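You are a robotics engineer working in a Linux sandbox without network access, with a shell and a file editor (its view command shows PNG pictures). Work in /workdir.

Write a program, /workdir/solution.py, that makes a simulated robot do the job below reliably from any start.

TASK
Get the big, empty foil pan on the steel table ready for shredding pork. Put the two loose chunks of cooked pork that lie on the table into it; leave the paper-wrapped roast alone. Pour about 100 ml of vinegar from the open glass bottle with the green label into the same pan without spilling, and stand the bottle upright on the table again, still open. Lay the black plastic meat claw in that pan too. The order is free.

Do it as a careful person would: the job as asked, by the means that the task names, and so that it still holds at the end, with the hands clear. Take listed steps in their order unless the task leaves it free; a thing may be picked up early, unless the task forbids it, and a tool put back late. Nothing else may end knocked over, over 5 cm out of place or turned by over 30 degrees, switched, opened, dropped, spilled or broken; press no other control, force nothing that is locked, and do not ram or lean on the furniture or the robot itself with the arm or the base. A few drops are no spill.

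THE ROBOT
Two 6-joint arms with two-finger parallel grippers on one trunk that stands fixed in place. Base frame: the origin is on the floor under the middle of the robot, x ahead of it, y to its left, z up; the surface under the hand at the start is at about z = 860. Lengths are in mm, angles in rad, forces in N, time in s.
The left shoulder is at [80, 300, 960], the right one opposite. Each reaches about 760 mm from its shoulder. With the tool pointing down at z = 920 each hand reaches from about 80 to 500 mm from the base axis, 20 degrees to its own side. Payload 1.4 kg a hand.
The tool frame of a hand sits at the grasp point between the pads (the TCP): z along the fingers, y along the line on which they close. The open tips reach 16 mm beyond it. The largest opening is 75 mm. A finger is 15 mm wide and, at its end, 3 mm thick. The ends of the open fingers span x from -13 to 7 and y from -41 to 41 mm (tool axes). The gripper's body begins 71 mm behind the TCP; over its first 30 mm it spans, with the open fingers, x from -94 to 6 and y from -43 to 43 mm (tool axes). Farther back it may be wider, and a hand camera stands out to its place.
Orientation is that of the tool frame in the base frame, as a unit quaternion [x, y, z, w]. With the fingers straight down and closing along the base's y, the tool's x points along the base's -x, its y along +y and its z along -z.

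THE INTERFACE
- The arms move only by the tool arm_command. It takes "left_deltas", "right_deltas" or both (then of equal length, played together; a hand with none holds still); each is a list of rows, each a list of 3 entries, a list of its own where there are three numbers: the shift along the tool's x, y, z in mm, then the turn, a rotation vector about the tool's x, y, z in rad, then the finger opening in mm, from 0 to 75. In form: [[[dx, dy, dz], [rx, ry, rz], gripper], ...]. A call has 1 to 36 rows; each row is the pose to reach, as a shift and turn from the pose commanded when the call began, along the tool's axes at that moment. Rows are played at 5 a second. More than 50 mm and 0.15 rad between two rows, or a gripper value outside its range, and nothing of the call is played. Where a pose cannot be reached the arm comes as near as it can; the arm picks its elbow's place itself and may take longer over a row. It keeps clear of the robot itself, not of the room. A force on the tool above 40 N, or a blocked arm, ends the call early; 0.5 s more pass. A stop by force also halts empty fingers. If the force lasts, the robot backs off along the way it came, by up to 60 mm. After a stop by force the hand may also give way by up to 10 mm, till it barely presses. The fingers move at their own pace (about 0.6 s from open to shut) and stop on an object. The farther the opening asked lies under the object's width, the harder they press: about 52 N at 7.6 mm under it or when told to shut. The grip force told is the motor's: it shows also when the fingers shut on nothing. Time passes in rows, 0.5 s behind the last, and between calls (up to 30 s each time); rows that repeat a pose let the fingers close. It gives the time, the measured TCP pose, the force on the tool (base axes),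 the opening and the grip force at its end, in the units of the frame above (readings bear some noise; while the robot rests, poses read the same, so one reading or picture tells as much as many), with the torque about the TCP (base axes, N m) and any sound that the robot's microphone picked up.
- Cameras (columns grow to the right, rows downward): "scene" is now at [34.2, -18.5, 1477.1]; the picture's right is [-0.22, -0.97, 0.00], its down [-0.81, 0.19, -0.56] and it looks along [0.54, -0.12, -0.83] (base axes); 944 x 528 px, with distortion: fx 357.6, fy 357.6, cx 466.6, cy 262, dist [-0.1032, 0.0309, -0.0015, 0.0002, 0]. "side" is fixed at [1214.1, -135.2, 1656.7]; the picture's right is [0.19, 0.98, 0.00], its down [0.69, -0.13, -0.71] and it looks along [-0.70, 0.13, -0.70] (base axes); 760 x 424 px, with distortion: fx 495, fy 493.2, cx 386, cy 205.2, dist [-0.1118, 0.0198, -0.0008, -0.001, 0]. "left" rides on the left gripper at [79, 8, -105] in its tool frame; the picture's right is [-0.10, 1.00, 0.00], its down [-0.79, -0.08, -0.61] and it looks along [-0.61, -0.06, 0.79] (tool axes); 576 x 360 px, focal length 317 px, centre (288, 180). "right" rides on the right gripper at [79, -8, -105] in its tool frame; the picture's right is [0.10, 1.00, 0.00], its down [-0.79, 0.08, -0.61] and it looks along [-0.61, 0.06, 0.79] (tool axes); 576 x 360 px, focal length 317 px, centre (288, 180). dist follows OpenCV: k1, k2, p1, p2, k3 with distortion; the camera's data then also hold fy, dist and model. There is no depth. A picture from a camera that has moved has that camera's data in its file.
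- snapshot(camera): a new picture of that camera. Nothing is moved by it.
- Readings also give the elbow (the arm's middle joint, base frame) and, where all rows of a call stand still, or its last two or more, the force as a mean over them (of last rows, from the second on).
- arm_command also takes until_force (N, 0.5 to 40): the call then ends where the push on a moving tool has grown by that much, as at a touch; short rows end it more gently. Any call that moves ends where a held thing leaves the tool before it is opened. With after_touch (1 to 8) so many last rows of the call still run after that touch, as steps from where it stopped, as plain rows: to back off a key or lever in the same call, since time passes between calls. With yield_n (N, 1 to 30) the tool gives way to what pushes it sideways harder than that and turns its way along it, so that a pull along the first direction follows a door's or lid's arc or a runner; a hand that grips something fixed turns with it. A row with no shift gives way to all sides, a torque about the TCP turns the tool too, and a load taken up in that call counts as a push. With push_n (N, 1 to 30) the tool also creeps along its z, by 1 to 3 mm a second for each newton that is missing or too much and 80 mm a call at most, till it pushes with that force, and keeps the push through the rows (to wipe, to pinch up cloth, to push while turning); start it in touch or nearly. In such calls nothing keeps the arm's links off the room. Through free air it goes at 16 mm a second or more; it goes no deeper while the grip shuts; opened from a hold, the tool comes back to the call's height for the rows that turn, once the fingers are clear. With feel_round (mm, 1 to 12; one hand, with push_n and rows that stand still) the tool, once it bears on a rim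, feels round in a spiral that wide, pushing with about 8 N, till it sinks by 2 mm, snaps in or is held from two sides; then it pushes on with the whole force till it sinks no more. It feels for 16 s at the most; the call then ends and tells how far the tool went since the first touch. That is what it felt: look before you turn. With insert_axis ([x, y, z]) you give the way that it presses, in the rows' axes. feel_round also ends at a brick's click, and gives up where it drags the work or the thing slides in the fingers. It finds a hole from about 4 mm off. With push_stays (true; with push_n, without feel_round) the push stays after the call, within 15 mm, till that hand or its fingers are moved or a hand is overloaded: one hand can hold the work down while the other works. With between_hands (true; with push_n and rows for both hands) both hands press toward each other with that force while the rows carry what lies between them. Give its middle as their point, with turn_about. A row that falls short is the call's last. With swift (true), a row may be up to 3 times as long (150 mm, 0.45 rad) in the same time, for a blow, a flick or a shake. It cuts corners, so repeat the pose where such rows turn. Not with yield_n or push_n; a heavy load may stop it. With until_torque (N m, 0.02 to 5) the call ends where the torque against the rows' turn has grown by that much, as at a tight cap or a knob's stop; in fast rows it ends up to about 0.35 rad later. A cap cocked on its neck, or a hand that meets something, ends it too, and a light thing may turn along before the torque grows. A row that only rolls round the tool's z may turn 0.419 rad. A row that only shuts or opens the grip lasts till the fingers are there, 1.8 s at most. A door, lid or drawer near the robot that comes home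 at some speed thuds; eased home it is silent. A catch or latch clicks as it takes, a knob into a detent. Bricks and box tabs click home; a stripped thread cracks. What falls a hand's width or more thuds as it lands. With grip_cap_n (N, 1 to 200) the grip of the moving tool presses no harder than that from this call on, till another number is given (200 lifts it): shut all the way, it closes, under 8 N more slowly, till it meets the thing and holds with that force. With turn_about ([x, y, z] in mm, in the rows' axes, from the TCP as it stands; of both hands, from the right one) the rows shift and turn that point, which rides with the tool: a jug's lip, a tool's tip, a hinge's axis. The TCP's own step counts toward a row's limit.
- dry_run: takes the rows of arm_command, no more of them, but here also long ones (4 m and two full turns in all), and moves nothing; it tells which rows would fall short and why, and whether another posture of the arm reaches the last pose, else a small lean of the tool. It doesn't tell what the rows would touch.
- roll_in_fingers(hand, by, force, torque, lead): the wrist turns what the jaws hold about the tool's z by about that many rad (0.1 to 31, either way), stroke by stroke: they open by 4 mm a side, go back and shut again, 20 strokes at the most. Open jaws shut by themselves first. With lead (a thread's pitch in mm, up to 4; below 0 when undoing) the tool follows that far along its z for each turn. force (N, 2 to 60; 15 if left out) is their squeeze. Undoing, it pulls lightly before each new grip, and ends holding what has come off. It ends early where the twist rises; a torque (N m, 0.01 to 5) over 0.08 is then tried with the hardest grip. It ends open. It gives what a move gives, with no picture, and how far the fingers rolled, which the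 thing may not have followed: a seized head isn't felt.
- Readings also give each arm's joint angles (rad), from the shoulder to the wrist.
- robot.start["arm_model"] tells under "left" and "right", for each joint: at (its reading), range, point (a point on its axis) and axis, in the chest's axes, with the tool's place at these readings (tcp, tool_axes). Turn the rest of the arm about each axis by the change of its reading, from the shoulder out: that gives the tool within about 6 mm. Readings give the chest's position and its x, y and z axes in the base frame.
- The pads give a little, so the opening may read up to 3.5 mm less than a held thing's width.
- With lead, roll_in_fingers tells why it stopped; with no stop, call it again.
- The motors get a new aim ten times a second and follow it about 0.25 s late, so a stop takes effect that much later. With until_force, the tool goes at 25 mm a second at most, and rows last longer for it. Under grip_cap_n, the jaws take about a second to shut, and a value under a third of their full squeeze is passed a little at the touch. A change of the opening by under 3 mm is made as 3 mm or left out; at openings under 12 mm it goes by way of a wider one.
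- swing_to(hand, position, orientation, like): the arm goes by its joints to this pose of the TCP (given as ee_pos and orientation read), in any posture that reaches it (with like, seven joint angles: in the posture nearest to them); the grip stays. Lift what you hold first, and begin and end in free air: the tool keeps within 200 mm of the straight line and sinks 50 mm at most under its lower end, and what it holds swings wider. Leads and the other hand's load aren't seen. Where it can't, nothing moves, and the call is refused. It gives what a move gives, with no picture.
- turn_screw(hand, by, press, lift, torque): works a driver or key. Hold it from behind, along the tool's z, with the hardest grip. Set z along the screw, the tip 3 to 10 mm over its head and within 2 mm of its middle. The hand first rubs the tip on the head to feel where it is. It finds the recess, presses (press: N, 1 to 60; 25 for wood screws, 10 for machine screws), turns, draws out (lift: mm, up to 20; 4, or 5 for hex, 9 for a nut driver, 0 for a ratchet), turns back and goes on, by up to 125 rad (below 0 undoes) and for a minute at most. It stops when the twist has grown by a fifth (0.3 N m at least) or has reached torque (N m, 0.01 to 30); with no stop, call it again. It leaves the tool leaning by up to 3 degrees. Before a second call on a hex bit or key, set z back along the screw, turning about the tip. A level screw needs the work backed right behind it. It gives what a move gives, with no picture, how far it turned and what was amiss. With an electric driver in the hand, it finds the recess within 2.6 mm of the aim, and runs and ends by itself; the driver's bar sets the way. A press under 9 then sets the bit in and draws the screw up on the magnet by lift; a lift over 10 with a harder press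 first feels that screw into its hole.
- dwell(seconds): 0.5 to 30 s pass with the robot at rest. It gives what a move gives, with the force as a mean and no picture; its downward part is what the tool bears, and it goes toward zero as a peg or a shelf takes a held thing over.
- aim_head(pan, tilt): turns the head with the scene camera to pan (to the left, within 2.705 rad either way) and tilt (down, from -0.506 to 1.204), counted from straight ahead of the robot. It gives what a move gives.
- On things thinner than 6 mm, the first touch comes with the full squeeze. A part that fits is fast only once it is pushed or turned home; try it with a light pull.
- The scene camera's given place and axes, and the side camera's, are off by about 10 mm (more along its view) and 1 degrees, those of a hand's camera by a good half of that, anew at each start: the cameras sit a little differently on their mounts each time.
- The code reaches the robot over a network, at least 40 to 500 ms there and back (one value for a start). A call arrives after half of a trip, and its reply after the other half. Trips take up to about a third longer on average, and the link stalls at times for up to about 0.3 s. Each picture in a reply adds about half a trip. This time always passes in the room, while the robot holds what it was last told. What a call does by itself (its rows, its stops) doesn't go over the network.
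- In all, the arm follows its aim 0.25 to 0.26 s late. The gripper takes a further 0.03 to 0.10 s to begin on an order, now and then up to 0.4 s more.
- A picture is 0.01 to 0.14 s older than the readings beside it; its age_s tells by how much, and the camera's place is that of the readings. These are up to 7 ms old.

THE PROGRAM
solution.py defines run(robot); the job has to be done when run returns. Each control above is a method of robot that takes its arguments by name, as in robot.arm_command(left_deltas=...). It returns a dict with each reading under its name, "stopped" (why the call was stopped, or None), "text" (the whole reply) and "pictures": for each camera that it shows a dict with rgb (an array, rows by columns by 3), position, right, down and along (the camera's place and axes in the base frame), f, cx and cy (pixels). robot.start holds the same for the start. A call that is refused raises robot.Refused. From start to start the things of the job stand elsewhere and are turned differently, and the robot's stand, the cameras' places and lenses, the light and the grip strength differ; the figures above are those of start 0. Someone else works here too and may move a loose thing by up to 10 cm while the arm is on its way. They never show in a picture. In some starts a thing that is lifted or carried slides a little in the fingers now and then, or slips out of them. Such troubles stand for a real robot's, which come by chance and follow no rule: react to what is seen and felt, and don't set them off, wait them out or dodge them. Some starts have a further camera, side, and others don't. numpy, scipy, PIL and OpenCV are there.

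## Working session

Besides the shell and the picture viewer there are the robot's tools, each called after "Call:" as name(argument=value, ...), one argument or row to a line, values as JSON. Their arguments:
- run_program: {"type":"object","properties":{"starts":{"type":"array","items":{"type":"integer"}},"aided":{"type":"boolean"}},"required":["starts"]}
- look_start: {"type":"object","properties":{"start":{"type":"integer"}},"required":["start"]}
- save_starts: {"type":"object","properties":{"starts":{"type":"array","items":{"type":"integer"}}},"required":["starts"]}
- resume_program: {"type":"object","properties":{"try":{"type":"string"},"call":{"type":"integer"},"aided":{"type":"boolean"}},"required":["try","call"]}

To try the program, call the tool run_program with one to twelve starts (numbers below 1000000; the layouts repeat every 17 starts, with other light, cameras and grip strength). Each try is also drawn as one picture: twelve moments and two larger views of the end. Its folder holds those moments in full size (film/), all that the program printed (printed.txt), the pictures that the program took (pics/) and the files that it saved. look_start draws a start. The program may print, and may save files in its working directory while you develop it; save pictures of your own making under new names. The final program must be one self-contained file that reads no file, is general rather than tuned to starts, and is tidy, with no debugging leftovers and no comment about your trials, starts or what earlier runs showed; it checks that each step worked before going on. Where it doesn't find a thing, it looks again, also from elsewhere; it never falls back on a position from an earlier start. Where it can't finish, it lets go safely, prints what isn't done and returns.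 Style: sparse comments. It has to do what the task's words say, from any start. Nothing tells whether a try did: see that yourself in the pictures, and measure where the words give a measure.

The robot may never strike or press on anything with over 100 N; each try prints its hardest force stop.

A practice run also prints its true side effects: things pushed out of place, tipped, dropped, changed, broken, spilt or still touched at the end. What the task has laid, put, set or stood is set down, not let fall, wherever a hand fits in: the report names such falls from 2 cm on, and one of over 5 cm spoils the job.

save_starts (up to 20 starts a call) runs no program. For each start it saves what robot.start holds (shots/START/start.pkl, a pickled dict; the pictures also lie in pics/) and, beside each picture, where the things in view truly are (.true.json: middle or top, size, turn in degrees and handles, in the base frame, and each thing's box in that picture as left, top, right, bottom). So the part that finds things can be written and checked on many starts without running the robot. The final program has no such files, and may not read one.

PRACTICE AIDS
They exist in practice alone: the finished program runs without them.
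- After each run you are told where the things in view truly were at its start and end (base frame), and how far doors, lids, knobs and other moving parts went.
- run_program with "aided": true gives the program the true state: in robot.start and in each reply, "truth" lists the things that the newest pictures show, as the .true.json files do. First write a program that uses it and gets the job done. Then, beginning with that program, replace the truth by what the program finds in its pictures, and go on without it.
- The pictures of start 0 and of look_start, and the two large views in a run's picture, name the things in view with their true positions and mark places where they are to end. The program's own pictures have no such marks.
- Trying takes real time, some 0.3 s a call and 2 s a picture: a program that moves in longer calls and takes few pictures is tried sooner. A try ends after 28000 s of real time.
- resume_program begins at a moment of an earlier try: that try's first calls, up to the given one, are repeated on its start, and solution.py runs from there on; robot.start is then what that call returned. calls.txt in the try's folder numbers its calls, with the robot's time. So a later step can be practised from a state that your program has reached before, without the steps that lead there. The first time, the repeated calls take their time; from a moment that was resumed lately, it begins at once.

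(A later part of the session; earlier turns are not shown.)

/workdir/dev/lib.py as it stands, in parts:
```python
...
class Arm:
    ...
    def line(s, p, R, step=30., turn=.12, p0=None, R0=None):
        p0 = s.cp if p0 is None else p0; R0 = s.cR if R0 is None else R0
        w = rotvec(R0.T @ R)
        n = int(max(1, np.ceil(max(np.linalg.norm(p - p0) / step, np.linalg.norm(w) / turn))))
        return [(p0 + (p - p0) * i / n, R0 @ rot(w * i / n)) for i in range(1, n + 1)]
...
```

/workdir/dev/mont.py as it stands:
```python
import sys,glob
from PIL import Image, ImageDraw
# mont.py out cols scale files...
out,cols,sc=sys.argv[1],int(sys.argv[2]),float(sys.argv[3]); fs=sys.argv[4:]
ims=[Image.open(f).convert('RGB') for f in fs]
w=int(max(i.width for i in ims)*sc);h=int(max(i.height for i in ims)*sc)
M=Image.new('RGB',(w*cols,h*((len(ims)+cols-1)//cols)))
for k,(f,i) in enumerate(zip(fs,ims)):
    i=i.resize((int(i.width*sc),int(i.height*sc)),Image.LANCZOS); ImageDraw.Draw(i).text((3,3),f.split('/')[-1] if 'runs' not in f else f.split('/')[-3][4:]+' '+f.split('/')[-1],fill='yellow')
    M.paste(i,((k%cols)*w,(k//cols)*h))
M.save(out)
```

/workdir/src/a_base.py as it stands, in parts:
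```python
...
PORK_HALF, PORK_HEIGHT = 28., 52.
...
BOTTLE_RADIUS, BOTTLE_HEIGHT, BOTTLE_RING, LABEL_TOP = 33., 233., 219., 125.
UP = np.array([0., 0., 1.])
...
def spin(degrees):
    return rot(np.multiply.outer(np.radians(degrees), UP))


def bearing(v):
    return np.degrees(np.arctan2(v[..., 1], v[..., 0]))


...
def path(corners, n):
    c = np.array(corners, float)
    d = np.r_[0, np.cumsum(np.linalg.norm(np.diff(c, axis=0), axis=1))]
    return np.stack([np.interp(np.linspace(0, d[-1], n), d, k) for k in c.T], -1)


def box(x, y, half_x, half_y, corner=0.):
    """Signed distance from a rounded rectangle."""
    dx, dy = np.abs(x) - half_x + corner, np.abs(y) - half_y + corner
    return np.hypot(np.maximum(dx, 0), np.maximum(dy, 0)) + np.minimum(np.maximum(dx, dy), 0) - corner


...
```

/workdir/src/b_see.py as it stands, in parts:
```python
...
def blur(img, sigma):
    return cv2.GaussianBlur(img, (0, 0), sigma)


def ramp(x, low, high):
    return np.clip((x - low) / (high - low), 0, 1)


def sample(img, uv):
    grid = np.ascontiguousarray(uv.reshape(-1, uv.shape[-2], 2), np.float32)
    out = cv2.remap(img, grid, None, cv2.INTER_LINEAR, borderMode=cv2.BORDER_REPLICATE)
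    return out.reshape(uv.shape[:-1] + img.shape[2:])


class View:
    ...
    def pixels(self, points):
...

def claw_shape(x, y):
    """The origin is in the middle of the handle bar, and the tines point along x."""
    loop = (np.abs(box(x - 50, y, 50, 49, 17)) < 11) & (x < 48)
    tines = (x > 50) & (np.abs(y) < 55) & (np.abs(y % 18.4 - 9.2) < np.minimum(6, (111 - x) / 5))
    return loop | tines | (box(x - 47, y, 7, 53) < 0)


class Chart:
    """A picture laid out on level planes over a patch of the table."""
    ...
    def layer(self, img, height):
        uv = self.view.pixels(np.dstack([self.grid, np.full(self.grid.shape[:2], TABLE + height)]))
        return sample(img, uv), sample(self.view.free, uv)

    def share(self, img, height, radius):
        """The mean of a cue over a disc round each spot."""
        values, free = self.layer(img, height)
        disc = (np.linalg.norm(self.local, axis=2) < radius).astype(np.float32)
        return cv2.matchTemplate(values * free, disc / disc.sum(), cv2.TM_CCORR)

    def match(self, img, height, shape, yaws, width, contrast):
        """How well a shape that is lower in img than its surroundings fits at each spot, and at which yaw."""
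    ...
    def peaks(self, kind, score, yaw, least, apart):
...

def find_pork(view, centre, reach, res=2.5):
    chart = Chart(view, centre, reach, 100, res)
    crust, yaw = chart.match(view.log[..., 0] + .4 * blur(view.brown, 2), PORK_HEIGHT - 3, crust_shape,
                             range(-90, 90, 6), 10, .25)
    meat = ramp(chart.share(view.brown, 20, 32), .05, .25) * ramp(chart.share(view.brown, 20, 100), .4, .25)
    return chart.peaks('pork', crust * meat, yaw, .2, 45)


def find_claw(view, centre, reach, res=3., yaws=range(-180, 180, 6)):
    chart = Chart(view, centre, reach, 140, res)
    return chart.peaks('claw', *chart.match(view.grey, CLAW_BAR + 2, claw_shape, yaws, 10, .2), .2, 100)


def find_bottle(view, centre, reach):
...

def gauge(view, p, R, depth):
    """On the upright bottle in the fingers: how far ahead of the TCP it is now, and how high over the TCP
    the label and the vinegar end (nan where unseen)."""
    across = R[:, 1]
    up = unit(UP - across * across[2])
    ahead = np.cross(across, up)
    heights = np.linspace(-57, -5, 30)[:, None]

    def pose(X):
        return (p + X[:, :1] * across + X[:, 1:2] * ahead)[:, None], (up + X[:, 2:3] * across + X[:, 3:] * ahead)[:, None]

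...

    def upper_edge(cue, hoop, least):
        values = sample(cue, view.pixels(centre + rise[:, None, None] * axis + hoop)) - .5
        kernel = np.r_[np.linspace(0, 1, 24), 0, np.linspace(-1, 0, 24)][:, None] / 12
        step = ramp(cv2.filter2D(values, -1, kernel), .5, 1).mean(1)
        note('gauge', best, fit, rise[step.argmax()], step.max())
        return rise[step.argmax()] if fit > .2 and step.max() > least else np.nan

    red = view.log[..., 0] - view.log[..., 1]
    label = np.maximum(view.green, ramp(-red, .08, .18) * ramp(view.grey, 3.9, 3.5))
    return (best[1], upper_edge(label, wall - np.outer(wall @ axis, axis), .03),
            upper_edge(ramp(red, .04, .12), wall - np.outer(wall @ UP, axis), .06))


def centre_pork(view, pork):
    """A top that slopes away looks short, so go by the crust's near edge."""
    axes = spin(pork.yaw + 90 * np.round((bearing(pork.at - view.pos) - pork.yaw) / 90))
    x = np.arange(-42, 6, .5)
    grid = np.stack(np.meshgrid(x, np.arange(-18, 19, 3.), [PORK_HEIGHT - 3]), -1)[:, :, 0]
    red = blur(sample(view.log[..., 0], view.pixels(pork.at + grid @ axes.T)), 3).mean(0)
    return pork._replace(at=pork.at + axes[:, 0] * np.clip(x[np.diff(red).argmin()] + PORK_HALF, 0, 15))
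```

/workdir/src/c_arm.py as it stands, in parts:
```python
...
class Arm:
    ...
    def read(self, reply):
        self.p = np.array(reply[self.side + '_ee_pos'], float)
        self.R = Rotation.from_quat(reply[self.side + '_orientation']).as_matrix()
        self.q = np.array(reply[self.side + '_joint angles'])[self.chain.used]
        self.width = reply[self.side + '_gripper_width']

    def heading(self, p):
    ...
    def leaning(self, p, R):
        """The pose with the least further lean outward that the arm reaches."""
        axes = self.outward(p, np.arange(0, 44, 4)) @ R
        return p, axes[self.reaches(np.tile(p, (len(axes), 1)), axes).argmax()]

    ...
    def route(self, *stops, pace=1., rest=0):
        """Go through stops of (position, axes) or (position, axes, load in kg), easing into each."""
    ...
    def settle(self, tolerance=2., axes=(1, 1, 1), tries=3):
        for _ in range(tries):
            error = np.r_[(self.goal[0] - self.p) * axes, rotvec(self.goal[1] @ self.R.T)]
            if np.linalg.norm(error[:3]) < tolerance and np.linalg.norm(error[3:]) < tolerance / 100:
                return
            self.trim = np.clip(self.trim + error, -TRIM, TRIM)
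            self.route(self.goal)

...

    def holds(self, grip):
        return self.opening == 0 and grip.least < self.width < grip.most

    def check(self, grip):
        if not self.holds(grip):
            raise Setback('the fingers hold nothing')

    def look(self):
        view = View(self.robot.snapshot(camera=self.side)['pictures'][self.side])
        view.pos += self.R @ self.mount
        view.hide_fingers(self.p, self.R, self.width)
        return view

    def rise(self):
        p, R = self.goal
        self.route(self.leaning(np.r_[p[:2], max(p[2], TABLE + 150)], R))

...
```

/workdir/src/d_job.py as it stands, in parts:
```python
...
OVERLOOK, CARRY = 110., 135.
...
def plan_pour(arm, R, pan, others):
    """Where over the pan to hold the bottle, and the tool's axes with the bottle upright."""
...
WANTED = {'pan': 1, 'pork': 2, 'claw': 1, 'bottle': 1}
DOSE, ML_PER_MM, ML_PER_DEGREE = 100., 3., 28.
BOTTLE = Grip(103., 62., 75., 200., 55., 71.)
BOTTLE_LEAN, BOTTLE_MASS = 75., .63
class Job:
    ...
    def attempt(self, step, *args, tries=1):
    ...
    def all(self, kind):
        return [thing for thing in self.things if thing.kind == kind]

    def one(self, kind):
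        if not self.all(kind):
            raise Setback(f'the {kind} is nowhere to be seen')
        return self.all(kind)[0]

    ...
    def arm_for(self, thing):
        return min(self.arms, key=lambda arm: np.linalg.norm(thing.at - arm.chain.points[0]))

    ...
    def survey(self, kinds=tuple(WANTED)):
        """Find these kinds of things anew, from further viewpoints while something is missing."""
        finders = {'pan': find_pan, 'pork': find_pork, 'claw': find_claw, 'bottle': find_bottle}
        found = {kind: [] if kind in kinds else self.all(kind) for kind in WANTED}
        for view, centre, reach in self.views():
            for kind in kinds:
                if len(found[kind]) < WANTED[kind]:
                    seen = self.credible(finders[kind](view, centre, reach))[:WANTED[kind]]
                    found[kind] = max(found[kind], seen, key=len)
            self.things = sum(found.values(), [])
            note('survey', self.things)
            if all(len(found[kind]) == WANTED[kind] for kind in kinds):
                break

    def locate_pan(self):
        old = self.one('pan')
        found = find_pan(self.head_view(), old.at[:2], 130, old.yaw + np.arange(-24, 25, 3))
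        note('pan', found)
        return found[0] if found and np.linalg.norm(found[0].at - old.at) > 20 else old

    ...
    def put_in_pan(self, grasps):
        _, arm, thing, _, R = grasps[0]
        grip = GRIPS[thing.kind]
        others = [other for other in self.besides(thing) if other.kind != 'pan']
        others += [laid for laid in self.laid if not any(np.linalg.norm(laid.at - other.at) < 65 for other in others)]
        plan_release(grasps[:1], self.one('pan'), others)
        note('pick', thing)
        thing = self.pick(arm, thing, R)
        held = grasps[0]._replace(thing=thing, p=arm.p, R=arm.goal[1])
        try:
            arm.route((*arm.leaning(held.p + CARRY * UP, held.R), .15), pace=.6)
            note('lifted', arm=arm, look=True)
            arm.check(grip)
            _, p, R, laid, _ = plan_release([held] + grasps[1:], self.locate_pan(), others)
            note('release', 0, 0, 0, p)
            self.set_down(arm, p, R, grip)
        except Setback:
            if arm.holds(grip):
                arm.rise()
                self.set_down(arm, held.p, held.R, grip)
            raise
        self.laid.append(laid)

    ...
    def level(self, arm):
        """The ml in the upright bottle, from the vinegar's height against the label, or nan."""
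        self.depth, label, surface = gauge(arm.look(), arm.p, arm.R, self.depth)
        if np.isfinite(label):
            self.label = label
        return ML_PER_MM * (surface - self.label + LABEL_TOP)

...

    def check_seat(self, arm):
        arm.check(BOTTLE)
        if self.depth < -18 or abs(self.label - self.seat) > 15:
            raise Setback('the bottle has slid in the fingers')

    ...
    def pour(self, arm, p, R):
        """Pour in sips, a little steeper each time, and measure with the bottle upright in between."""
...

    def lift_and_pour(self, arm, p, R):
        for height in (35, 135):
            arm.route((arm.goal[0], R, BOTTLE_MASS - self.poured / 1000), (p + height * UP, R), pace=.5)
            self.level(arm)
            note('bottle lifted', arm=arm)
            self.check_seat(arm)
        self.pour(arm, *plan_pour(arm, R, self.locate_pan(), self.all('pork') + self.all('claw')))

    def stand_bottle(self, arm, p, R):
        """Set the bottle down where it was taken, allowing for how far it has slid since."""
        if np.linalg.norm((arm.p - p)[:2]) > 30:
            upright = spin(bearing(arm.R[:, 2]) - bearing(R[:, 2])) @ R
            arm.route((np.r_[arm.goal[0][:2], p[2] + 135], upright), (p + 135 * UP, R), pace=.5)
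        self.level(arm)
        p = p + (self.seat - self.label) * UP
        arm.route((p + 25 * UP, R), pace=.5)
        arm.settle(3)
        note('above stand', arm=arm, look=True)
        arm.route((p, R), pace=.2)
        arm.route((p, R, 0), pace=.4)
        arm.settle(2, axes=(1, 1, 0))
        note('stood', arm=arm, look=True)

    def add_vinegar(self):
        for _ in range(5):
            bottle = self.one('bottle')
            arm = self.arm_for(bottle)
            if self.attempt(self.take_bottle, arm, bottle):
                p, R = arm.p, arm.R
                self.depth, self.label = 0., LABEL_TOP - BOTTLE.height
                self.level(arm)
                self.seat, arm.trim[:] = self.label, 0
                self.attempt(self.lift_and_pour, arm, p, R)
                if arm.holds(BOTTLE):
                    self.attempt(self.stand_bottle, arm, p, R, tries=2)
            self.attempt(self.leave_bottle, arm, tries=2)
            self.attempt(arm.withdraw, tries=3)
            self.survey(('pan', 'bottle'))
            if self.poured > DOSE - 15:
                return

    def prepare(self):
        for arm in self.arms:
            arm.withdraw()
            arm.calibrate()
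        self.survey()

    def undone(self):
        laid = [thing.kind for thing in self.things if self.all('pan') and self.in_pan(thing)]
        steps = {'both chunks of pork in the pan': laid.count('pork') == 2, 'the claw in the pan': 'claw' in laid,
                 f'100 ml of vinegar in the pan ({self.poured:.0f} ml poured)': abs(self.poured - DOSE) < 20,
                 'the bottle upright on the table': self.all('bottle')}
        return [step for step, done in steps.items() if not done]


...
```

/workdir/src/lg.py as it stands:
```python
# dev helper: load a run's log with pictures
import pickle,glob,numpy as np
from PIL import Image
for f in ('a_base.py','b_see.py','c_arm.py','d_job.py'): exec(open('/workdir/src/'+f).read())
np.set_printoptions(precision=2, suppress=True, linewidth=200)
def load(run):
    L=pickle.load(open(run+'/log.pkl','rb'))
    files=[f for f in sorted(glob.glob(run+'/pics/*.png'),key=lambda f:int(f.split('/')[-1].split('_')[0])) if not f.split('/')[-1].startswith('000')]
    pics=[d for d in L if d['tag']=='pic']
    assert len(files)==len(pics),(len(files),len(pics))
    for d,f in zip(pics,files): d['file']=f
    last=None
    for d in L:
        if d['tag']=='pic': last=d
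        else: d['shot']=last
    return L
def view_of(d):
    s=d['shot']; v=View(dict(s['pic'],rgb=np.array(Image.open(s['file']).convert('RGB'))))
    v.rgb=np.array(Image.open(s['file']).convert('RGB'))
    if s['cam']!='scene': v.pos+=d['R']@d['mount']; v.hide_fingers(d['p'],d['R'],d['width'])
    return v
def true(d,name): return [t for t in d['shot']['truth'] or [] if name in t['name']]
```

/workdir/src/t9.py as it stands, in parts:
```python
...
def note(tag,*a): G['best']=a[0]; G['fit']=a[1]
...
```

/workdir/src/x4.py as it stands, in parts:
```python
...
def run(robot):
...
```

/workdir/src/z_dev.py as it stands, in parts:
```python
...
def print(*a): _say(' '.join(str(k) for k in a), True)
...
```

View /tmp/m.png

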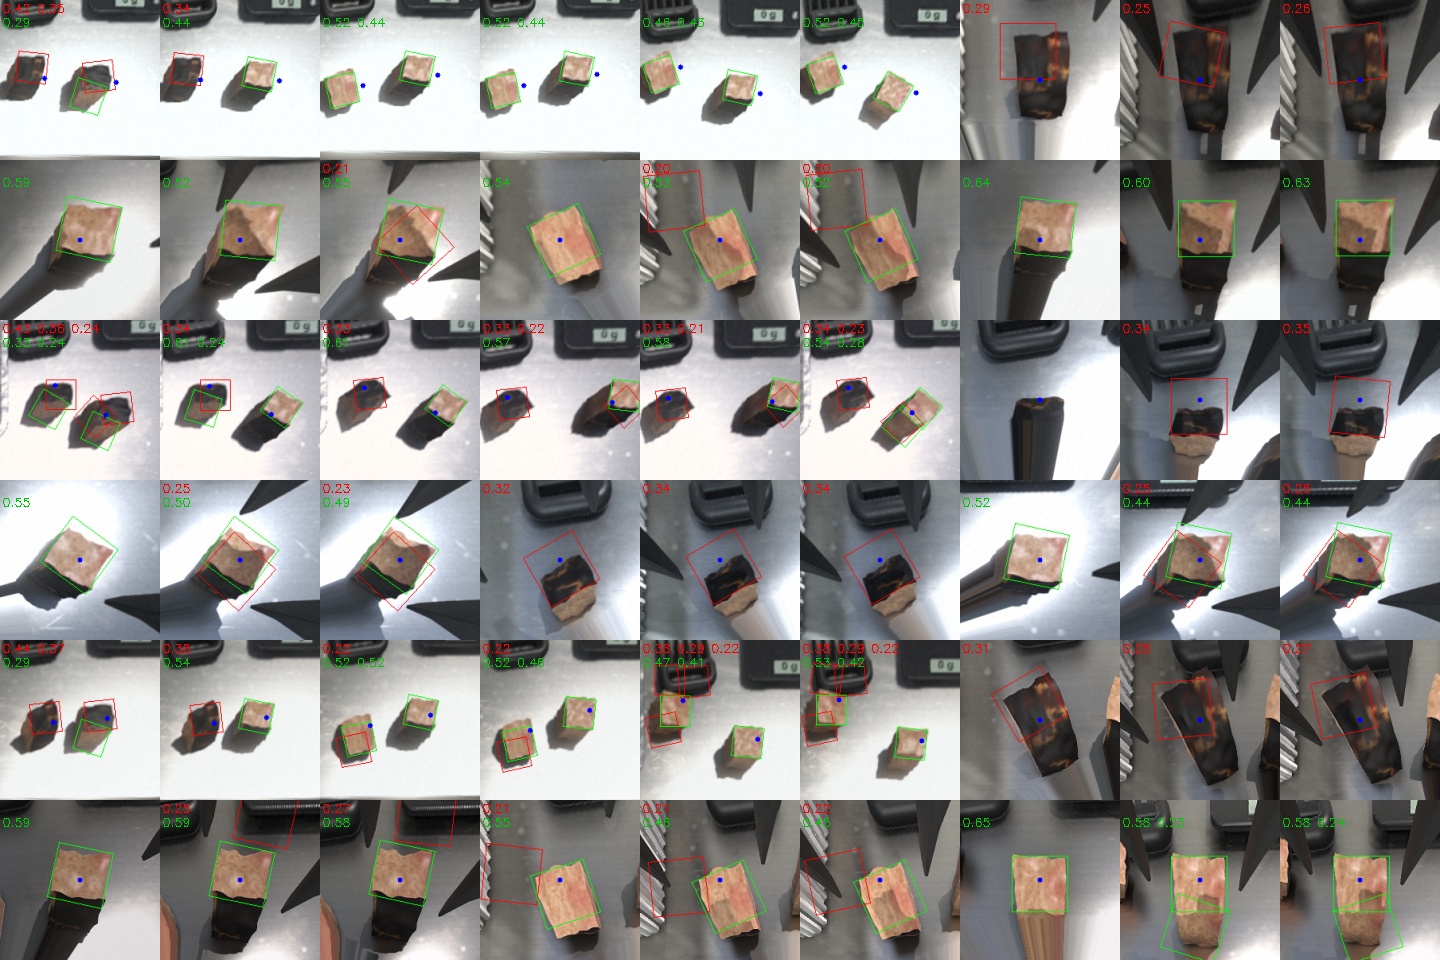

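```bash
cd /workdir/src && cat test_head.py; ls ../runs | tr '\n' ' '; cat > t18.py <<'EOF'
exec(open('lg.py').read())
import sys,os
def flesh_shape(x,y): return box(x,y,26,26,4)<0
def both(view, centre, reach, res=2.5):
    chart = Chart(view, centre, reach, 100, res)
    crust, yaw = chart.match(view.log[..., 0] + .4 * blur(view.brown, 2), PORK_HEIGHT - 3, crust_shape, range(-90, 90, 6), 10, .25)
    wide=chart.share(view.brown, 20, 100)
    crust*=ramp(chart.share(view.brown, 20, 32), .05, .25) * ramp(wide, .4, .25)
    top, yaw2 = chart.match(-blur(view.brown,1) * (.4+ramp(view.log[..., 0],4.3,5.3)), PORK_HEIGHT+1, flesh_shape, range(-48, 48, 6), 10, .2)
    sh=chart.share(view.brown, PORK_HEIGHT, 20)
    top*=ramp(sh, .5, .8) * ramp(wide, .5, .3)
    red=chart.share(view.log[...,0]-view.log[...,2], PORK_HEIGHT-3, 18)
    out=[]
    for k,s,y in (('c',crust,yaw),('f',top,yaw2)):
        for f in chart.peaks('pork',s,y,.17,45):
            i=np.unravel_index(np.linalg.norm(chart.spots-f.at[:2],axis=2).argmin(),s.shape); out.append((k,f.at,f.score,sh[i],red[i]))
    return out
rows=[]
for r in sorted(glob.glob('../runs/01[1-7]_*')):
    if not os.path.exists(r+'/log.pkl') or '016' in r: continue
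    try: L=load(r)
    except Exception as e: print(r,e); continue
    seen=set()
    for d in L:
        if d['tag'] in ('survey','truth') and d['shot'] and d['shot']['cam']=='scene' and d['shot']['n'] not in seen:
            seen.add(d['shot']['n']); v=view_of(d); rows.append((r[8:],d['n'],'head',[(t['centre'],t['tilt']) for t in true(d,'pork')],both(v,(570,0),(250,600))))
        elif d['tag'] in('spot','look'):
            th=d['a'][0 if d['tag']=='spot' else 1]
            if th[0]=='pork': rows.append((r[8:],d['n'],'hand',[(t['centre'],t['tilt']) for t in true(d,'pork')],both(view_of(d),th[1][:2],60,1.25)))
pickle.dump(rows,open('/tmp/rows.pkl','wb')); print(len(rows))
EOF
time python t18.py
```

```text
import sys,time; sys.path.insert(0,'../dev')
from vis import data,sheet
exec(open('a_base.py').read()+open('b_see.py').read())
for s,T in data():
    v=View(T['scene']['pic']); tr=T['scene']['truth']
    def show(fs,name,key='centre'):
        P=np.array([t[key][0] if key=='handles' else t[key] for t in tr if name in t['name']])
        o=[]
        for f in fs[:3]:
            e=f.at[:2]-P[:,:2]; e=e[np.linalg.norm(e,axis=1).argmin()]
            o.append(('%+.0f,%+.0f'%tuple(e) if np.linalg.norm(e)<50 else '[%.0f,%.0f]'%tuple(f.at[:2]))+' y%.0f s%.2f'%(f.yaw,f.score))
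        return name+': '+' | '.join(o)
    t=time.time()
    print(s,show(find_pan(v,(600,0),(250,500)),'pan'),'  ',show(find_bottle(v,(570,0),(270,650)),'bottle'))
    print('    ',show(find_pork(v,(570,0),(270,650),2.5),'pork'),'  ',show(find_claw(v,(570,0),(270,650),3),'claw','handles'),'%.1f'%(time.time()-t))
003_start0 004_start1 005_start1 006_start1 007_start1 008_start0 008_start10 008_start12 008_start14 008_start16 008_start2 008_start29 008_start3 008_start5 008_start7 008_start8 008_start9 009_start0 010_start12 010_start2 010_start3 010_start5 010_start7 010_start9 011_start7 012_start0 012_start12 012_start9 013_start2 014_start12 014_start5 014_start7 014_start9 015_start0 015_start12 015_start13 015_start9 016_start12 017_start0 017_start12 017_start5 219
real	0m52.349s
user	0m52.621s
sys	0m0.422s
```

```bash
cd /workdir/src && python - <<'EOF'
import pickle,numpy as np
np.set_printoptions(precision=2,suppress=True,linewidth=200)
rows=pickle.load(open('/tmp/rows.pkl','rb'))
from collections import defaultdict
G=defaultdict(list)
for r,n,cam,ts,out in rows:
    for k,at,s,sh,red in out:
        ds=[np.linalg.norm(at[:2]-np.array(c[:2])) for c,t in ts] or [999]
        i=int(np.argmin(ds)); tilt=ts[i][1] if ts else 0
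        lim=45 if cam=='head' else 28
        ok=ds[i]<lim and ((k=='c')==(tilt<30))
        G[cam,k,ok].append((s,sh,red,ds[i],r,n,tilt,at[:2].round()))
for key in sorted(G):
    A=np.array([g[:3] for g in G[key]])
    print(key,len(A)); 
    for j,nm in enumerate(('score','share','red')): print('   ',nm,np.percentile(A[:,j],[0,2,10,50,90,100]))
    if not key[2]:
        for g in sorted(G[key],key=lambda g:-g[0])[:12]: print('       ',np.array(g[:4]),g[4:])
EOF
```

```text
('hand', 'c', False) 49
    score [0.17 0.18 0.18 0.26 0.54 0.54]
    share [-0.   -0.   -0.    0.05  0.59  0.77]
    red [-0.04 -0.04 -0.02  0.05  0.24  0.38]
        [  0.54   0.     0.02 999.  ] ('012_start9', 18, 0, array([ 444., -282.]))
        [  0.54   0.     0.02 999.  ] ('012_start9', 15, 0, array([ 444., -282.]))
        [  0.54   0.05   0.03 999.  ] ('012_start12', 16, 0, array([ 434., -480.]))
        [  0.54   0.     0.04 999.  ] ('012_start0', 15, 0, array([ 442., -386.]))
        [  0.54   0.01   0.04 999.  ] ('012_start0', 18, 0, array([ 442., -386.]))
        [  0.54   0.05   0.03 999.  ] ('012_start12', 13, 0, array([ 434., -479.]))
        [  0.48   0.     0.03 999.  ] ('012_start0', 10, 0, array([ 446., -388.]))
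        [  0.46   0.     0.03 999.  ] ('012_start9', 10, 0, array([ 446., -281.]))
        [  0.45   0.04   0.03 999.  ] ('012_start12', 10, 0, array([ 432., -480.]))
        [  0.41   0.23   0.13 999.  ] ('012_start9', 37, 0, array([ 425., -159.]))
        [  0.39   0.21   0.13 999.  ] ('012_start9', 41, 0, array([ 426., -159.]))
        [  0.38   0.37   0.2  999.  ] ('012_start9', 34, 0, array([ 428., -158.]))
('hand', 'c', True) 78
    score [0.24 0.24 0.27 0.41 0.53 0.55]
    share [0.   0.   0.   0.11 0.32 0.37]
    red [-0.    0.01  0.03  0.06  0.17  0.2 ]
('hand', 'f', np.False_) 77
    score [0.17 0.17 0.19 0.23 0.33 0.41]
    share [0.74 0.78 0.79 0.83 0.94 1.  ]
    red [0.26 0.3  0.32 0.36 0.43 0.46]
        [ 0.41  0.99  0.46 36.59] ('017_start0', 32, 0, array([ 396., -385.]))
        [ 0.37  0.92  0.43 42.44] ('017_start0', 36, 0, array([ 391., -390.]))
        [ 0.37  1.    0.45 58.39] ('015_start0', 46, 0, array([ 474., -254.]))
        [ 0.36  0.91  0.43 42.44] ('017_start0', 34, 0, array([ 391., -390.]))
        [ 0.36  0.98  0.44 42.17] ('017_start12', 32, 0, array([ 391., -471.]))
        [ 0.35  0.96  0.44 35.84] ('015_start9', 52, 0, array([ 396., -278.]))
        [ 0.33  0.91  0.42 42.79] ('017_start5', 38, 0, array([ 390., -275.]))
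        [ 0.33  0.94  0.43 38.43] ('015_start13', 55, 0, array([ 394., -276.]))
        [ 0.33  0.92  0.42 37.  ] ('015_start0', 59, 0, array([ 395., -380.]))
        [ 0.33  0.91  0.42 43.82] ('017_start5', 36, 0, array([ 388., -278.]))
        [ 0.33  0.98  0.43 32.1 ] ('015_start0', 52, 0, array([ 400., -378.]))
        [ 0.3   0.94  0.43 35.95] ('015_start9', 48, 0, array([ 396., -276.]))
('hand', 'f', True) 24
    score [0.44 0.44 0.45 0.55 0.62 0.65]
    share [0.98 0.98 0.99 1.   1.   1.  ]
    red [0.34 0.34 0.35 0.45 0.48 0.48]
('head', 'c', False) 52
    score [0.17 0.17 0.18 0.2  0.39 0.43]
    share [-0.    0.    0.01  0.53  0.78  0.97]
    red [-0.03 -0.03 -0.01  0.19  0.29  0.36]
        [  0.43   0.     0.01 999.  ] ('012_start9', 8, 0, array([ 448., -262.]))
        [  0.43   0.    -0.01 999.  ] ('012_start12', 8, 0, array([ 445., -502.]))
        [  0.43   0.08   0.06 999.  ] ('012_start12', 8, 0, array([ 422., -370.]))
        [  0.41   0.01   0.02 999.  ] ('012_start0', 8, 0, array([ 442., -345.]))
        [  0.39   0.4    0.16 999.  ] ('012_start9', 8, 0, array([ 430., -142.]))
        [  0.39   0.13   0.1  999.  ] ('012_start0', 8, 0, array([ 428., -228.]))
        [ 0.38  0.02 -0.01 45.37] ('017_start5', 128, 156, array([ 562., -110.]))
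        [ 0.38  0.02 -0.01 45.37] ('017_start5', 110, 156, array([ 562., -110.]))
        [ 0.38  0.3   0.13 15.88] ('017_start5', 51, 90, array([ 432., -165.]))
        [ 0.37  0.33  0.13 15.88] ('017_start5', 32, 90, array([ 432., -165.]))
        [ 0.35  0.31  0.11 31.52] ('017_start0', 30, 90, array([ 460., -222.]))
        [ 0.34  0.27  0.09 33.42] ('017_start0', 49, 90, array([ 460., -220.]))
('head', 'c', True) 146
    score [0.22 0.23 0.29 0.4  0.45 0.49]
    share [-0.    0.    0.    0.11  0.4   0.5 ]
    red [-0.02 -0.01 -0.    0.06  0.18  0.19]
('head', 'f', np.False_) 108
    score [0.17 0.17 0.2  0.28 0.34 0.43]
    share [0.68 0.71 0.76 0.86 0.99 1.  ]
    red [0.24 0.24 0.26 0.29 0.39 0.56]
        [ 0.43  0.96  0.3  47.  ] ('015_start0', 76, 90, array([ 398., -335.]))
        [ 0.42  0.96  0.3  47.  ] ('015_start0', 117, 90, array([ 398., -335.]))
        [ 0.34  0.91  0.3  31.15] ('017_start12', 11, 0, array([ 402., -470.]))
        [  0.34   0.92   0.3  999.  ] ('012_start12', 8, 0, array([ 402., -470.]))
        [ 0.34  1.    0.4  17.44] ('015_start9', 76, 0, array([458., 150.]))
        [ 0.34  1.    0.39 19.7 ] ('015_start9', 272, 0, array([455., 150.]))
        [ 0.34  1.    0.4  17.44] ('015_start9', 109, 0, array([458., 150.]))
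        [ 0.34  0.91  0.3  31.15] ('017_start12', 8, 0, array([ 402., -470.]))
        [ 0.34  0.91  0.3  31.15] ('015_start12', 8, 0, array([ 402., -470.]))
        [ 0.34  1.    0.41 17.44] ('015_start9', 148, 0, array([458., 150.]))
        [ 0.34  0.92  0.3  31.15] ('015_start12', 55, 0, array([ 402., -470.]))
        [ 0.34  1.    0.39 19.7 ] ('015_start9', 191, 0, array([455., 150.]))
('head', 'f', True) 33
    score [0.28 0.36 0.41 0.52 0.68 0.73]
    share [0.97 0.97 0.97 0.99 1.   1.  ]
    red [0.27 0.28 0.28 0.3  0.38 0.38]
```

```bash
cd /workdir/src && cat > t19.py <<'EOF'
exec(open('lg.py').read())
tiles=[]
for r in ('015_start0','015_start12','015_start9','015_start13','014_start5','014_start7','014_start9'):
    L=load('../runs/'+r)
    for i,d in enumerate(L):
        if d['tag']=='down':
            s=[k for k in L[:i] if k['tag']=='spot'][-1]
            if s['a'][0][0]!='pork': continue
            v=view_of(s); c=d['goal'][0]; t=min(true(s,'pork'),key=lambda t:np.linalg.norm(t['centre']-c))
            h=t['size'][2]
            ch=Chart(v,c[:2],10,50,.6)
            rgb=np.ascontiguousarray(np.clip(ch.layer(v.rgb.astype(np.float32),h)[0]*1.5,0,255).astype(np.uint8))
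            px=lambda q:tuple(((np.array(q)[:2]-ch.grid[0,0])/ch.res)[::-1].astype(int).tolist())
            cv2.circle(rgb,px(c),3,(0,255,0),-1); cv2.circle(rgb,px(t['centre']),3,(0,80,255),-1)
            for k in (-27.5,27.5): cv2.line(rgb,px(c+[k,-30,0]),px(c+[k,30,0]),(0,255,0),1)
            tiles.append((h,cv2.resize(rgb[::-1,::-1],(200,200))))
tiles=[t for h,t in sorted(tiles,key=lambda k:k[0])]
tiles+=[tiles[0]*0]*(-len(tiles)%7)
Image.fromarray(np.vstack([np.hstack(tiles[i:i+7]) for i in range(0,len(tiles),7)])).save('/tmp/m.png')
EOF
python t19.py
```

```text
(no output)
```

View /tmp/m.png

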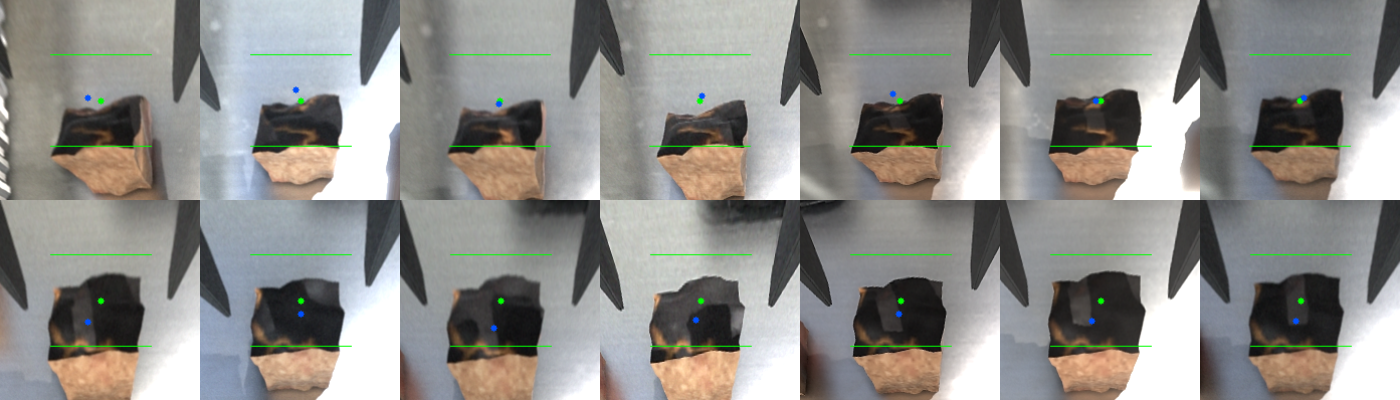

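```bash
cd /workdir/src && grep -n -E 'gauge|sip|full|stood|shut' ../runs/015_start9/notes.txt | sed -n 12,70p | cut -c1-170; python - <<'EOF'
exec(open('lg.py').read())
import subprocess
L=load('../runs/015_start9')
fs=[d['file'] for d in L if d['tag']=='pic' and d['n'] in (136,138,140,171,173,177)]
subprocess.run(['python','../dev/mont.py','/tmp/m.png','3','0.85']+fs)
EOF
```

```text
71:#171 t221 gauge [ 0.83 -5.12 -0.01 -0.  ] 0.459 19.500 0.174
72:#171 t221 gauge [ 0.83 -5.12 -0.01 -0.  ] 0.459 -5.250 0.331
73:#173 t225 gauge [ 0.38 -4.77 -0.01  0.  ] 0.460 -67.000 0.188
74:#173 t225 gauge [ 0.38 -4.77 -0.01  0.  ] 0.460 -5.250 0.340
77:#174 t225 gauge [ 0.53 -4.73 -0.01  0.  ] 0.451 -67.000 0.186
78:#174 t225 gauge [ 0.53 -4.73 -0.01  0.  ] 0.451 -5.250 0.343
80:#183 t235 stood  | p[ 541.   388.5 1021.5] e[  0.5   0.6 -27.4] r[-0.2  1.8 -0.1] w64.3 f60 load0.000
88:#212 t273 bottle shut  | p[533.4 389.2 965.1] e[0.1 0.5 0.9] r[-0.   0.   0.1] w64.6 f60 load0.000
89:#213 t273 gauge [ 0.43 -0.91 -0.01  0.  ] 0.409 18.250 0.195
90:#213 t273 gauge [ 0.43 -0.91 -0.01  0.  ] 0.409 -6.750 0.364
91:#215 t276 gauge [ 0.35 -0.66 -0.01  0.  ] 0.419 18.750 0.167
92:#215 t276 gauge [ 0.35 -0.66 -0.01  0.  ] 0.419 -6.500 0.351
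94:#217 t279 gauge [ 0.07 -0.1  -0.01 -0.  ] 0.537 18.750 0.169
95:#217 t279 gauge [ 0.07 -0.1  -0.01 -0.  ] 0.537 -6.250 0.380
99:#221 t288 gauge [-0.36  2.17  0.   -0.01] 0.501 20.000 0.155
100:#221 t288 gauge [-0.36  2.17  0.   -0.01] 0.501 -5.750 0.453
101:#221 t288 full 297.750 | p[ 593.4   19.2 1084.6] e[-0.2  1.8  4.6] r[ 0.  -0.7  0.4] w64.6 f60 load0.630
103:#226 t302 gauge [-1.18  4.9   0.01 -0.01] 0.425 22.500 0.163
104:#226 t302 gauge [-1.18  4.9   0.01 -0.01] 0.425 -4.000 0.432
105:#226 t302 sip 84.080 2.250 2.250 | p[ 597.8   19.2 1069. ] e[  4.2   1.8 -11. ] r[0.2 0.8 0.2] w64.6 f60 load0.628
107:#231 t316 gauge [-1.08  4.77  0.01 -0.01] 0.450 22.500 0.160
108:#231 t316 gauge [-1.08  4.77  0.01 -0.01] 0.450 -4.000 0.440
109:#231 t316 sip 87.080 0.000 2.250 | p[ 597.    16.6 1069.8] e[  3.4  -0.8 -10.2] r[0.2 1.1 0.2] w64.6 f60 load0.628
111:#236 t331 gauge [-1.18  4.52  0.01 -0.01] 0.456 22.500 0.212
112:#236 t331 gauge [-1.18  4.52  0.01 -0.01] 0.456 -4.000 0.408
113:#236 t331 sip 90.080 0.000 2.250 | p[ 597.1   17.6 1070.2] e[ 3.5  0.2 -9.8] r[0.3 0.8 0.3] w64.1 f57 load0.628
115:#241 t345 gauge [-1.09  4.8   0.02 -0.02] 0.445 22.750 0.216
116:#241 t345 gauge [-1.09  4.8   0.02 -0.02] 0.445 -10.250 0.423
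117:#241 t345 sip 93.080 19.500 21.750 | p[ 598.3   17.8 1071. ] e[ 4.7  0.4 -9. ] r[0.  1.  0.3] w64.1 f57 load0.608
119:#246 t360 gauge [-0.39  2.47 -0.   -0.  ] 0.523 18.500 0.212
120:#246 t360 gauge [-0.39  2.47 -0.   -0.  ] 0.523 -28.000 0.491
121:#246 t360 sip 95.626 40.500 62.250 | p[ 597.5   16.9 1073.1] e[ 3.9 -0.5 -6.9] r[-0.1  0.5  0.2] w63.4 f53 load0.568
123:#251 t375 gauge [-0.64  7.12 -0.01 -0.01] 0.427 19.000 0.213
124:#251 t375 gauge [-0.64  7.12 -0.01 -0.01] 0.427 -37.250 0.483
125:#251 t375 sip 96.626 29.250 91.500 | p[ 597.8   18.9 1072.2] e[ 4.2  1.5 -7.8] r[0.  0.7 0.3] w63.4 f53 load0.539
127:#256 t390 gauge [-0.7   8.11 -0.01 -0.01] 0.494 19.750 0.215
128:#256 t390 gauge [-0.7   8.11 -0.01 -0.01] 0.494 -40.750 0.491
129:#256 t390 sip 96.516 12.750 104.250 | p[ 597.5   18.9 1070.7] e[ 3.9  1.5 -9.3] r[0.1 1.3 0.4] w63.4 f53 load0.526
130:#258 t397 gauge [ 0.89  1.85 -0.02 -0.  ] 0.443 9.250 0.217
131:#258 t397 gauge [ 0.89  1.85 -0.02 -0.  ] 0.443 -47.250 0.397
133:#264 t404 stood  | p[534.3 390.4 974.6] e[0.9 1.2 0.5] r[ 0.1 -0.1  0. ] w63.4 f54 load0.000
```

View /tmp/m.png

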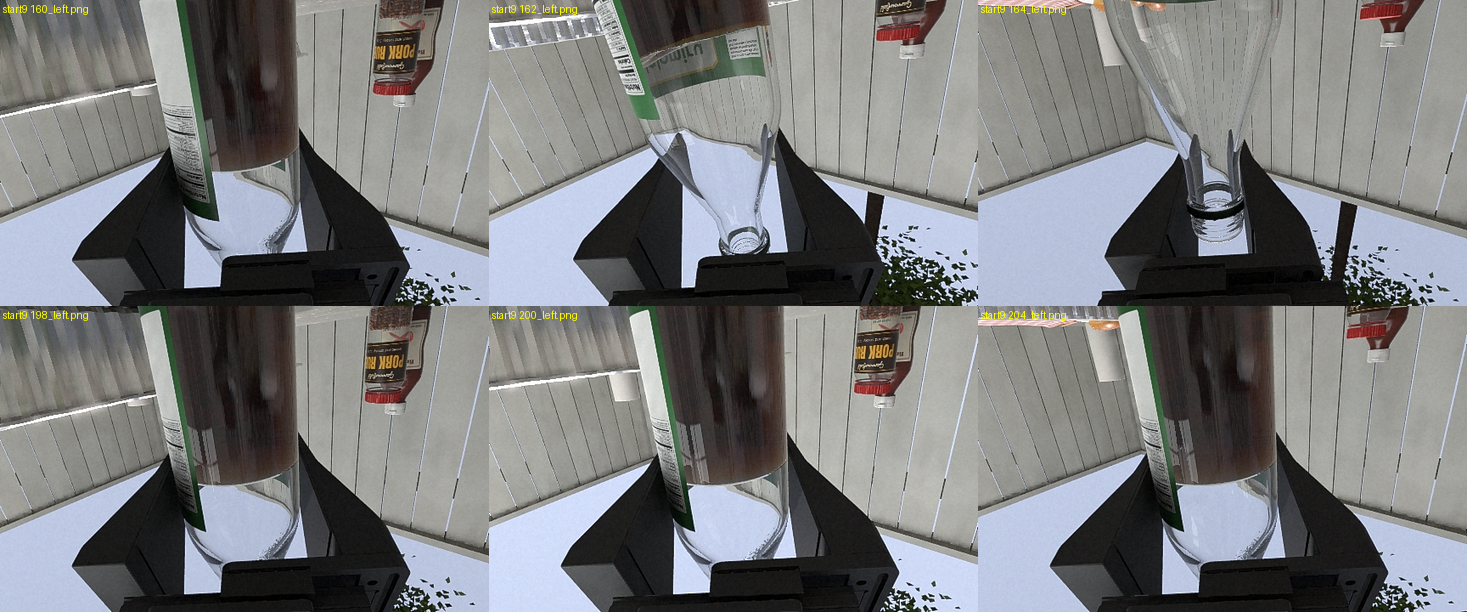

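```bash
cd /workdir/src && python - <<'EOF'
def sub(s,a,b):
    assert s.count(a)==1,(s.count(a),a)
    return s.replace(a,b)
s=open('b_see.py').read()
a=s.index('def find_pork('); b=s.index('def find_claw(')
s=s[:a]+'''def find_pork(view, centre, reach, res=2.5):
    """A chunk shows its dark crust over brown sides or, if it has rolled over, a bright cut face."""
    chart = Chart(view, centre, reach, 100, res)
    red, around = view.log[..., 0], chart.share(view.brown, 20, 100)
    crust, crust_yaw = chart.match(red + .4 * blur(view.brown, 2), PORK_HEIGHT - 3, crust_shape, range(-90, 90, 6), 10, .25)
    crust *= ramp(chart.share(view.brown, 20, 32), .05, .25) * ramp(around, .4, .25)
    face, face_yaw = chart.match(-blur(view.brown, 1) * (.4 + ramp(red, 4.3, 5.3)), PORK_HEIGHT + 1, face_shape,
                                 range(-48, 48, 6), 10, .2)
    face = face * ramp(chart.share(view.brown, PORK_HEIGHT, 20), .7, .95) * ramp(around, .5, .3) - .09
    return chart.peaks('pork', np.maximum(crust, face), np.where(crust > face, crust_yaw, face_yaw), .2, 50)


'''+s[b:]
s=sub(s,'def claw_shape(x, y):','''def face_shape(x, y):
    return box(x, y, 26, 26, 4) < 0


def claw_shape(x, y):''')
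a=s.index('def centre_pork(')
cp='''def centre_pork(view, pork):
    """The point to grasp. A crust that slopes away looks short, so go by its near edge where that shows."""
    axes = spin(pork.yaw + 90 * np.round((bearing(pork.at - view.pos) - pork.yaw) / 90))
    x = np.arange(-42, 6, .5)
    grid = np.stack(np.meshgrid(x, np.arange(-18, 19, 3.), [PORK_HEIGHT - 3]), -1)[:, :, 0]
    red = blur(sample(view.log[..., 0], view.pixels(pork.at + grid @ axes.T)), 3).mean(0)
    shift = np.clip(x[np.diff(red).argmin()] + 20, -8, 7) if red.max() - red[-1] > .7 else -4
    return pork._replace(at=pork.at + shift * axes[:, 0])


'''
s=s[:a].rstrip()+'\n'
s=sub(s,'def find_claw(',cp+'def find_claw(')
s=sub(s,'def gauge(view, p, R, depth):','def gauge(view, p, R, depth, label):')
s=sub(s,'''    the label and the vinegar end (nan where unseen)."""''','''    the label and the vinegar end (nan where unseen). The arguments tell what was seen last."""''')
s=sub(s,'def upper_edge(cue, hoop, least):','def upper_edge(cue, hoop, least, weight=1.):')
s=sub(s,'''        note('gauge', best, fit, rise[step.argmax()], step.max())
        return rise[step.argmax()] if fit > .2 and step.max() > least else np.nan
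''','''        i = np.argmax(step * weight)
        note('gauge', best, fit, rise[i], step[i])
        return rise[i] if fit > .2 and step[i] > least else np.nan
''')
s=sub(s,'''    label = np.maximum(view.green, ramp(-red, .08, .18) * ramp(view.grey, 3.9, 3.5))
    return (best[1], upper_edge(label, wall - np.outer(wall @ axis, axis), .03),''','''    green = np.maximum(view.green, ramp(-red, .08, .18) * ramp(view.grey, 3.9, 3.5))
    return (best[1], upper_edge(green, wall - np.outer(wall @ axis, axis), .03, 1 / (1 + ((rise - label) / 25) ** 2)),''')
open('b_see.py','w').write(s)

s=open('c_arm.py').read()
s=sub(s,"        self.width = reply[self.side + '_gripper_width']\n","        self.width, self.force = reply[self.side + '_gripper_width'], reply[self.side + '_finger_force']\n")
s=sub(s,'''    def holds(self, grip):
''','''    def holds(self, grip):
        """Judged once the fingers press; until then their opening tells nothing."""
        for _ in range(4):
            if self.opening == 0 and self.force < 3:
                self.read(self.robot.dwell(seconds=1))
''')
open('c_arm.py','w').write(s)

s=open('d_job.py').read()
s=sub(s,"arm.route((*arm.leaning(held.p + CARRY * UP, held.R), .15), pace=.6)","arm.route((*arm.leaning(held.p + CARRY * UP, held.R), .15), pace=.3)")
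s=sub(s,"[:WANTED[kind]]\n","[:WANTED[kind] + (kind == 'pork')]\n")
s=sub(s,"len(found[kind]) == WANTED[kind] for","len(found[kind]) >= WANTED[kind] for")
s=sub(s,"laid.count('pork') == 2,","laid.count('pork') == max(2, len(self.all('pork'))),\n                 ").replace("                  'the claw in","                 'the claw in")
s=sub(s,"gauge(arm.look(), arm.p, arm.R, self.depth)","gauge(arm.look(), arm.p, arm.R, self.depth, self.label)")
a=s.index('    def lift_and_pour('); b=s.index('    def prepare(')
s=s[:a]+'''    def lift_and_pour(self, arm, p, R):
        self.depth, self.label = 0., LABEL_TOP - BOTTLE.height
        amount = self.level(arm)
        self.seat, arm.trim[:] = self.label, 0
        for height in (35, 135):
            arm.route((arm.goal[0], R, BOTTLE_MASS - self.poured / 1000), (p + height * UP, R), pace=.4)
            arm.check(BOTTLE)
            change = self.level(arm) - amount
            note('bottle lifted', change, arm=arm)
            self.check_seat(arm, np.isnan(amount) or abs(change) < 30)
        self.pour(arm, *plan_pour(arm, R, self.locate_pan(), self.all('pork') + self.all('claw')))

    def stand_bottle(self, arm, p, R):
        """Bring the bottle back to where it was taken, and let it sink until the table bears it."""
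        if np.linalg.norm((arm.p - p)[:2]) > 30:
            upright = spin(bearing(arm.R[:, 2]) - bearing(R[:, 2])) @ R
            arm.route((np.r_[arm.goal[0][:2], p[2] + 135], upright), (p + 135 * UP, R), pace=.5)
            if arm.holds(BOTTLE):
                self.level(arm)
                low = p + (self.seat - self.label) * UP
                arm.route((low + 25 * UP, R), pace=.5)
                arm.settle(3)
                note('above stand', arm=arm, look=True)
                arm.route((low, R), pace=.2)
        for _ in range(10):
            height = arm.p[2]
            arm.route((np.r_[p[:2], height], R, 0), pace=.4)
            note('sink', arm=arm)
            if arm.p[2] > height - 6:
                break
        arm.settle(2, axes=(1, 1, 0))
        note('stood', arm=arm, look=True)

    def add_vinegar(self):
        for _ in range(6):
            bottle = self.one('bottle')
            arm = self.arm_for(bottle)
            if self.attempt(self.take_bottle, arm, bottle):
                p, R = arm.p, arm.R
                self.attempt(self.lift_and_pour, arm, p, R)
                self.attempt(self.stand_bottle, arm, p, R, tries=3)
            self.attempt(self.leave_bottle, arm, tries=2)
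            self.attempt(arm.withdraw, tries=3)
            self.survey(('pan', 'bottle'))
            if self.poured > DOSE - 15:
                return

'''+s[b:]
s=sub(s,'''    def check_seat(self, arm):
        arm.check(BOTTLE)
        if self.depth < -18 or abs(self.label - self.seat) > 15:''','''    def check_seat(self, arm, steady=True):
        arm.check(BOTTLE)
        if not steady or self.depth < -18 or abs(self.label - self.seat) > 15:''')
open('d_job.py','w').write(s)
EOF
cat t9.py; grep -n "undone" -A8 d_job.py | head -20
```

```text
import sys
exec(open('lg.py').read())
G={}
def note(tag,*a): G['best']=a[0]; G['fit']=a[1]
for run in sys.argv[1:]:
    L=load(run); rows=[]
    for d in [d for d in L if d['tag'] in('bottle shut','full','sip','above stand')]:
        v=view_of(d); dep,a,b=gauge(v,d['p'],d['R'],0 if d['tag']=='bottle shut' else dep)
        across=d['R'][:,1]; up=unit(UP-across*across[2]); ahead=np.cross(across,up)
        t=true(d,'condiment'); c=np.array(t[0]['centre'])-d['p'] if t else np.full(3,np.nan)
        rows.append([G['fit']*100,dep,dep-c@ahead,a,a-c@up,a-b])
    print(run)
    for n,r in zip(('fit','depth','-true','label','-true','diff'),np.array(rows).T): print('  %6s'%n,' '.join('%5.1f'%x for x in r))
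444:    def undone(self):
445-        laid = [thing.kind for thing in self.things if self.all('pan') and self.in_pan(thing)]
446-        steps = {'both chunks of pork in the pan': laid.count('pork') == max(2, len(self.all('pork'))),
447-                 'the claw in the pan': 'claw' in laid,
448-                 f'100 ml of vinegar in the pan ({self.poured:.0f} ml poured)': abs(self.poured - DOSE) < 20,
449-                 'the bottle upright on the table': self.all('bottle')}
450-        return [step for step, done in steps.items() if not done]
451-
452-
--
458:    print('Not done: ' + '; '.join(job.undone()) if job.undone() else f'Done, with {job.poured:.0f} ml of vinegar.')
```

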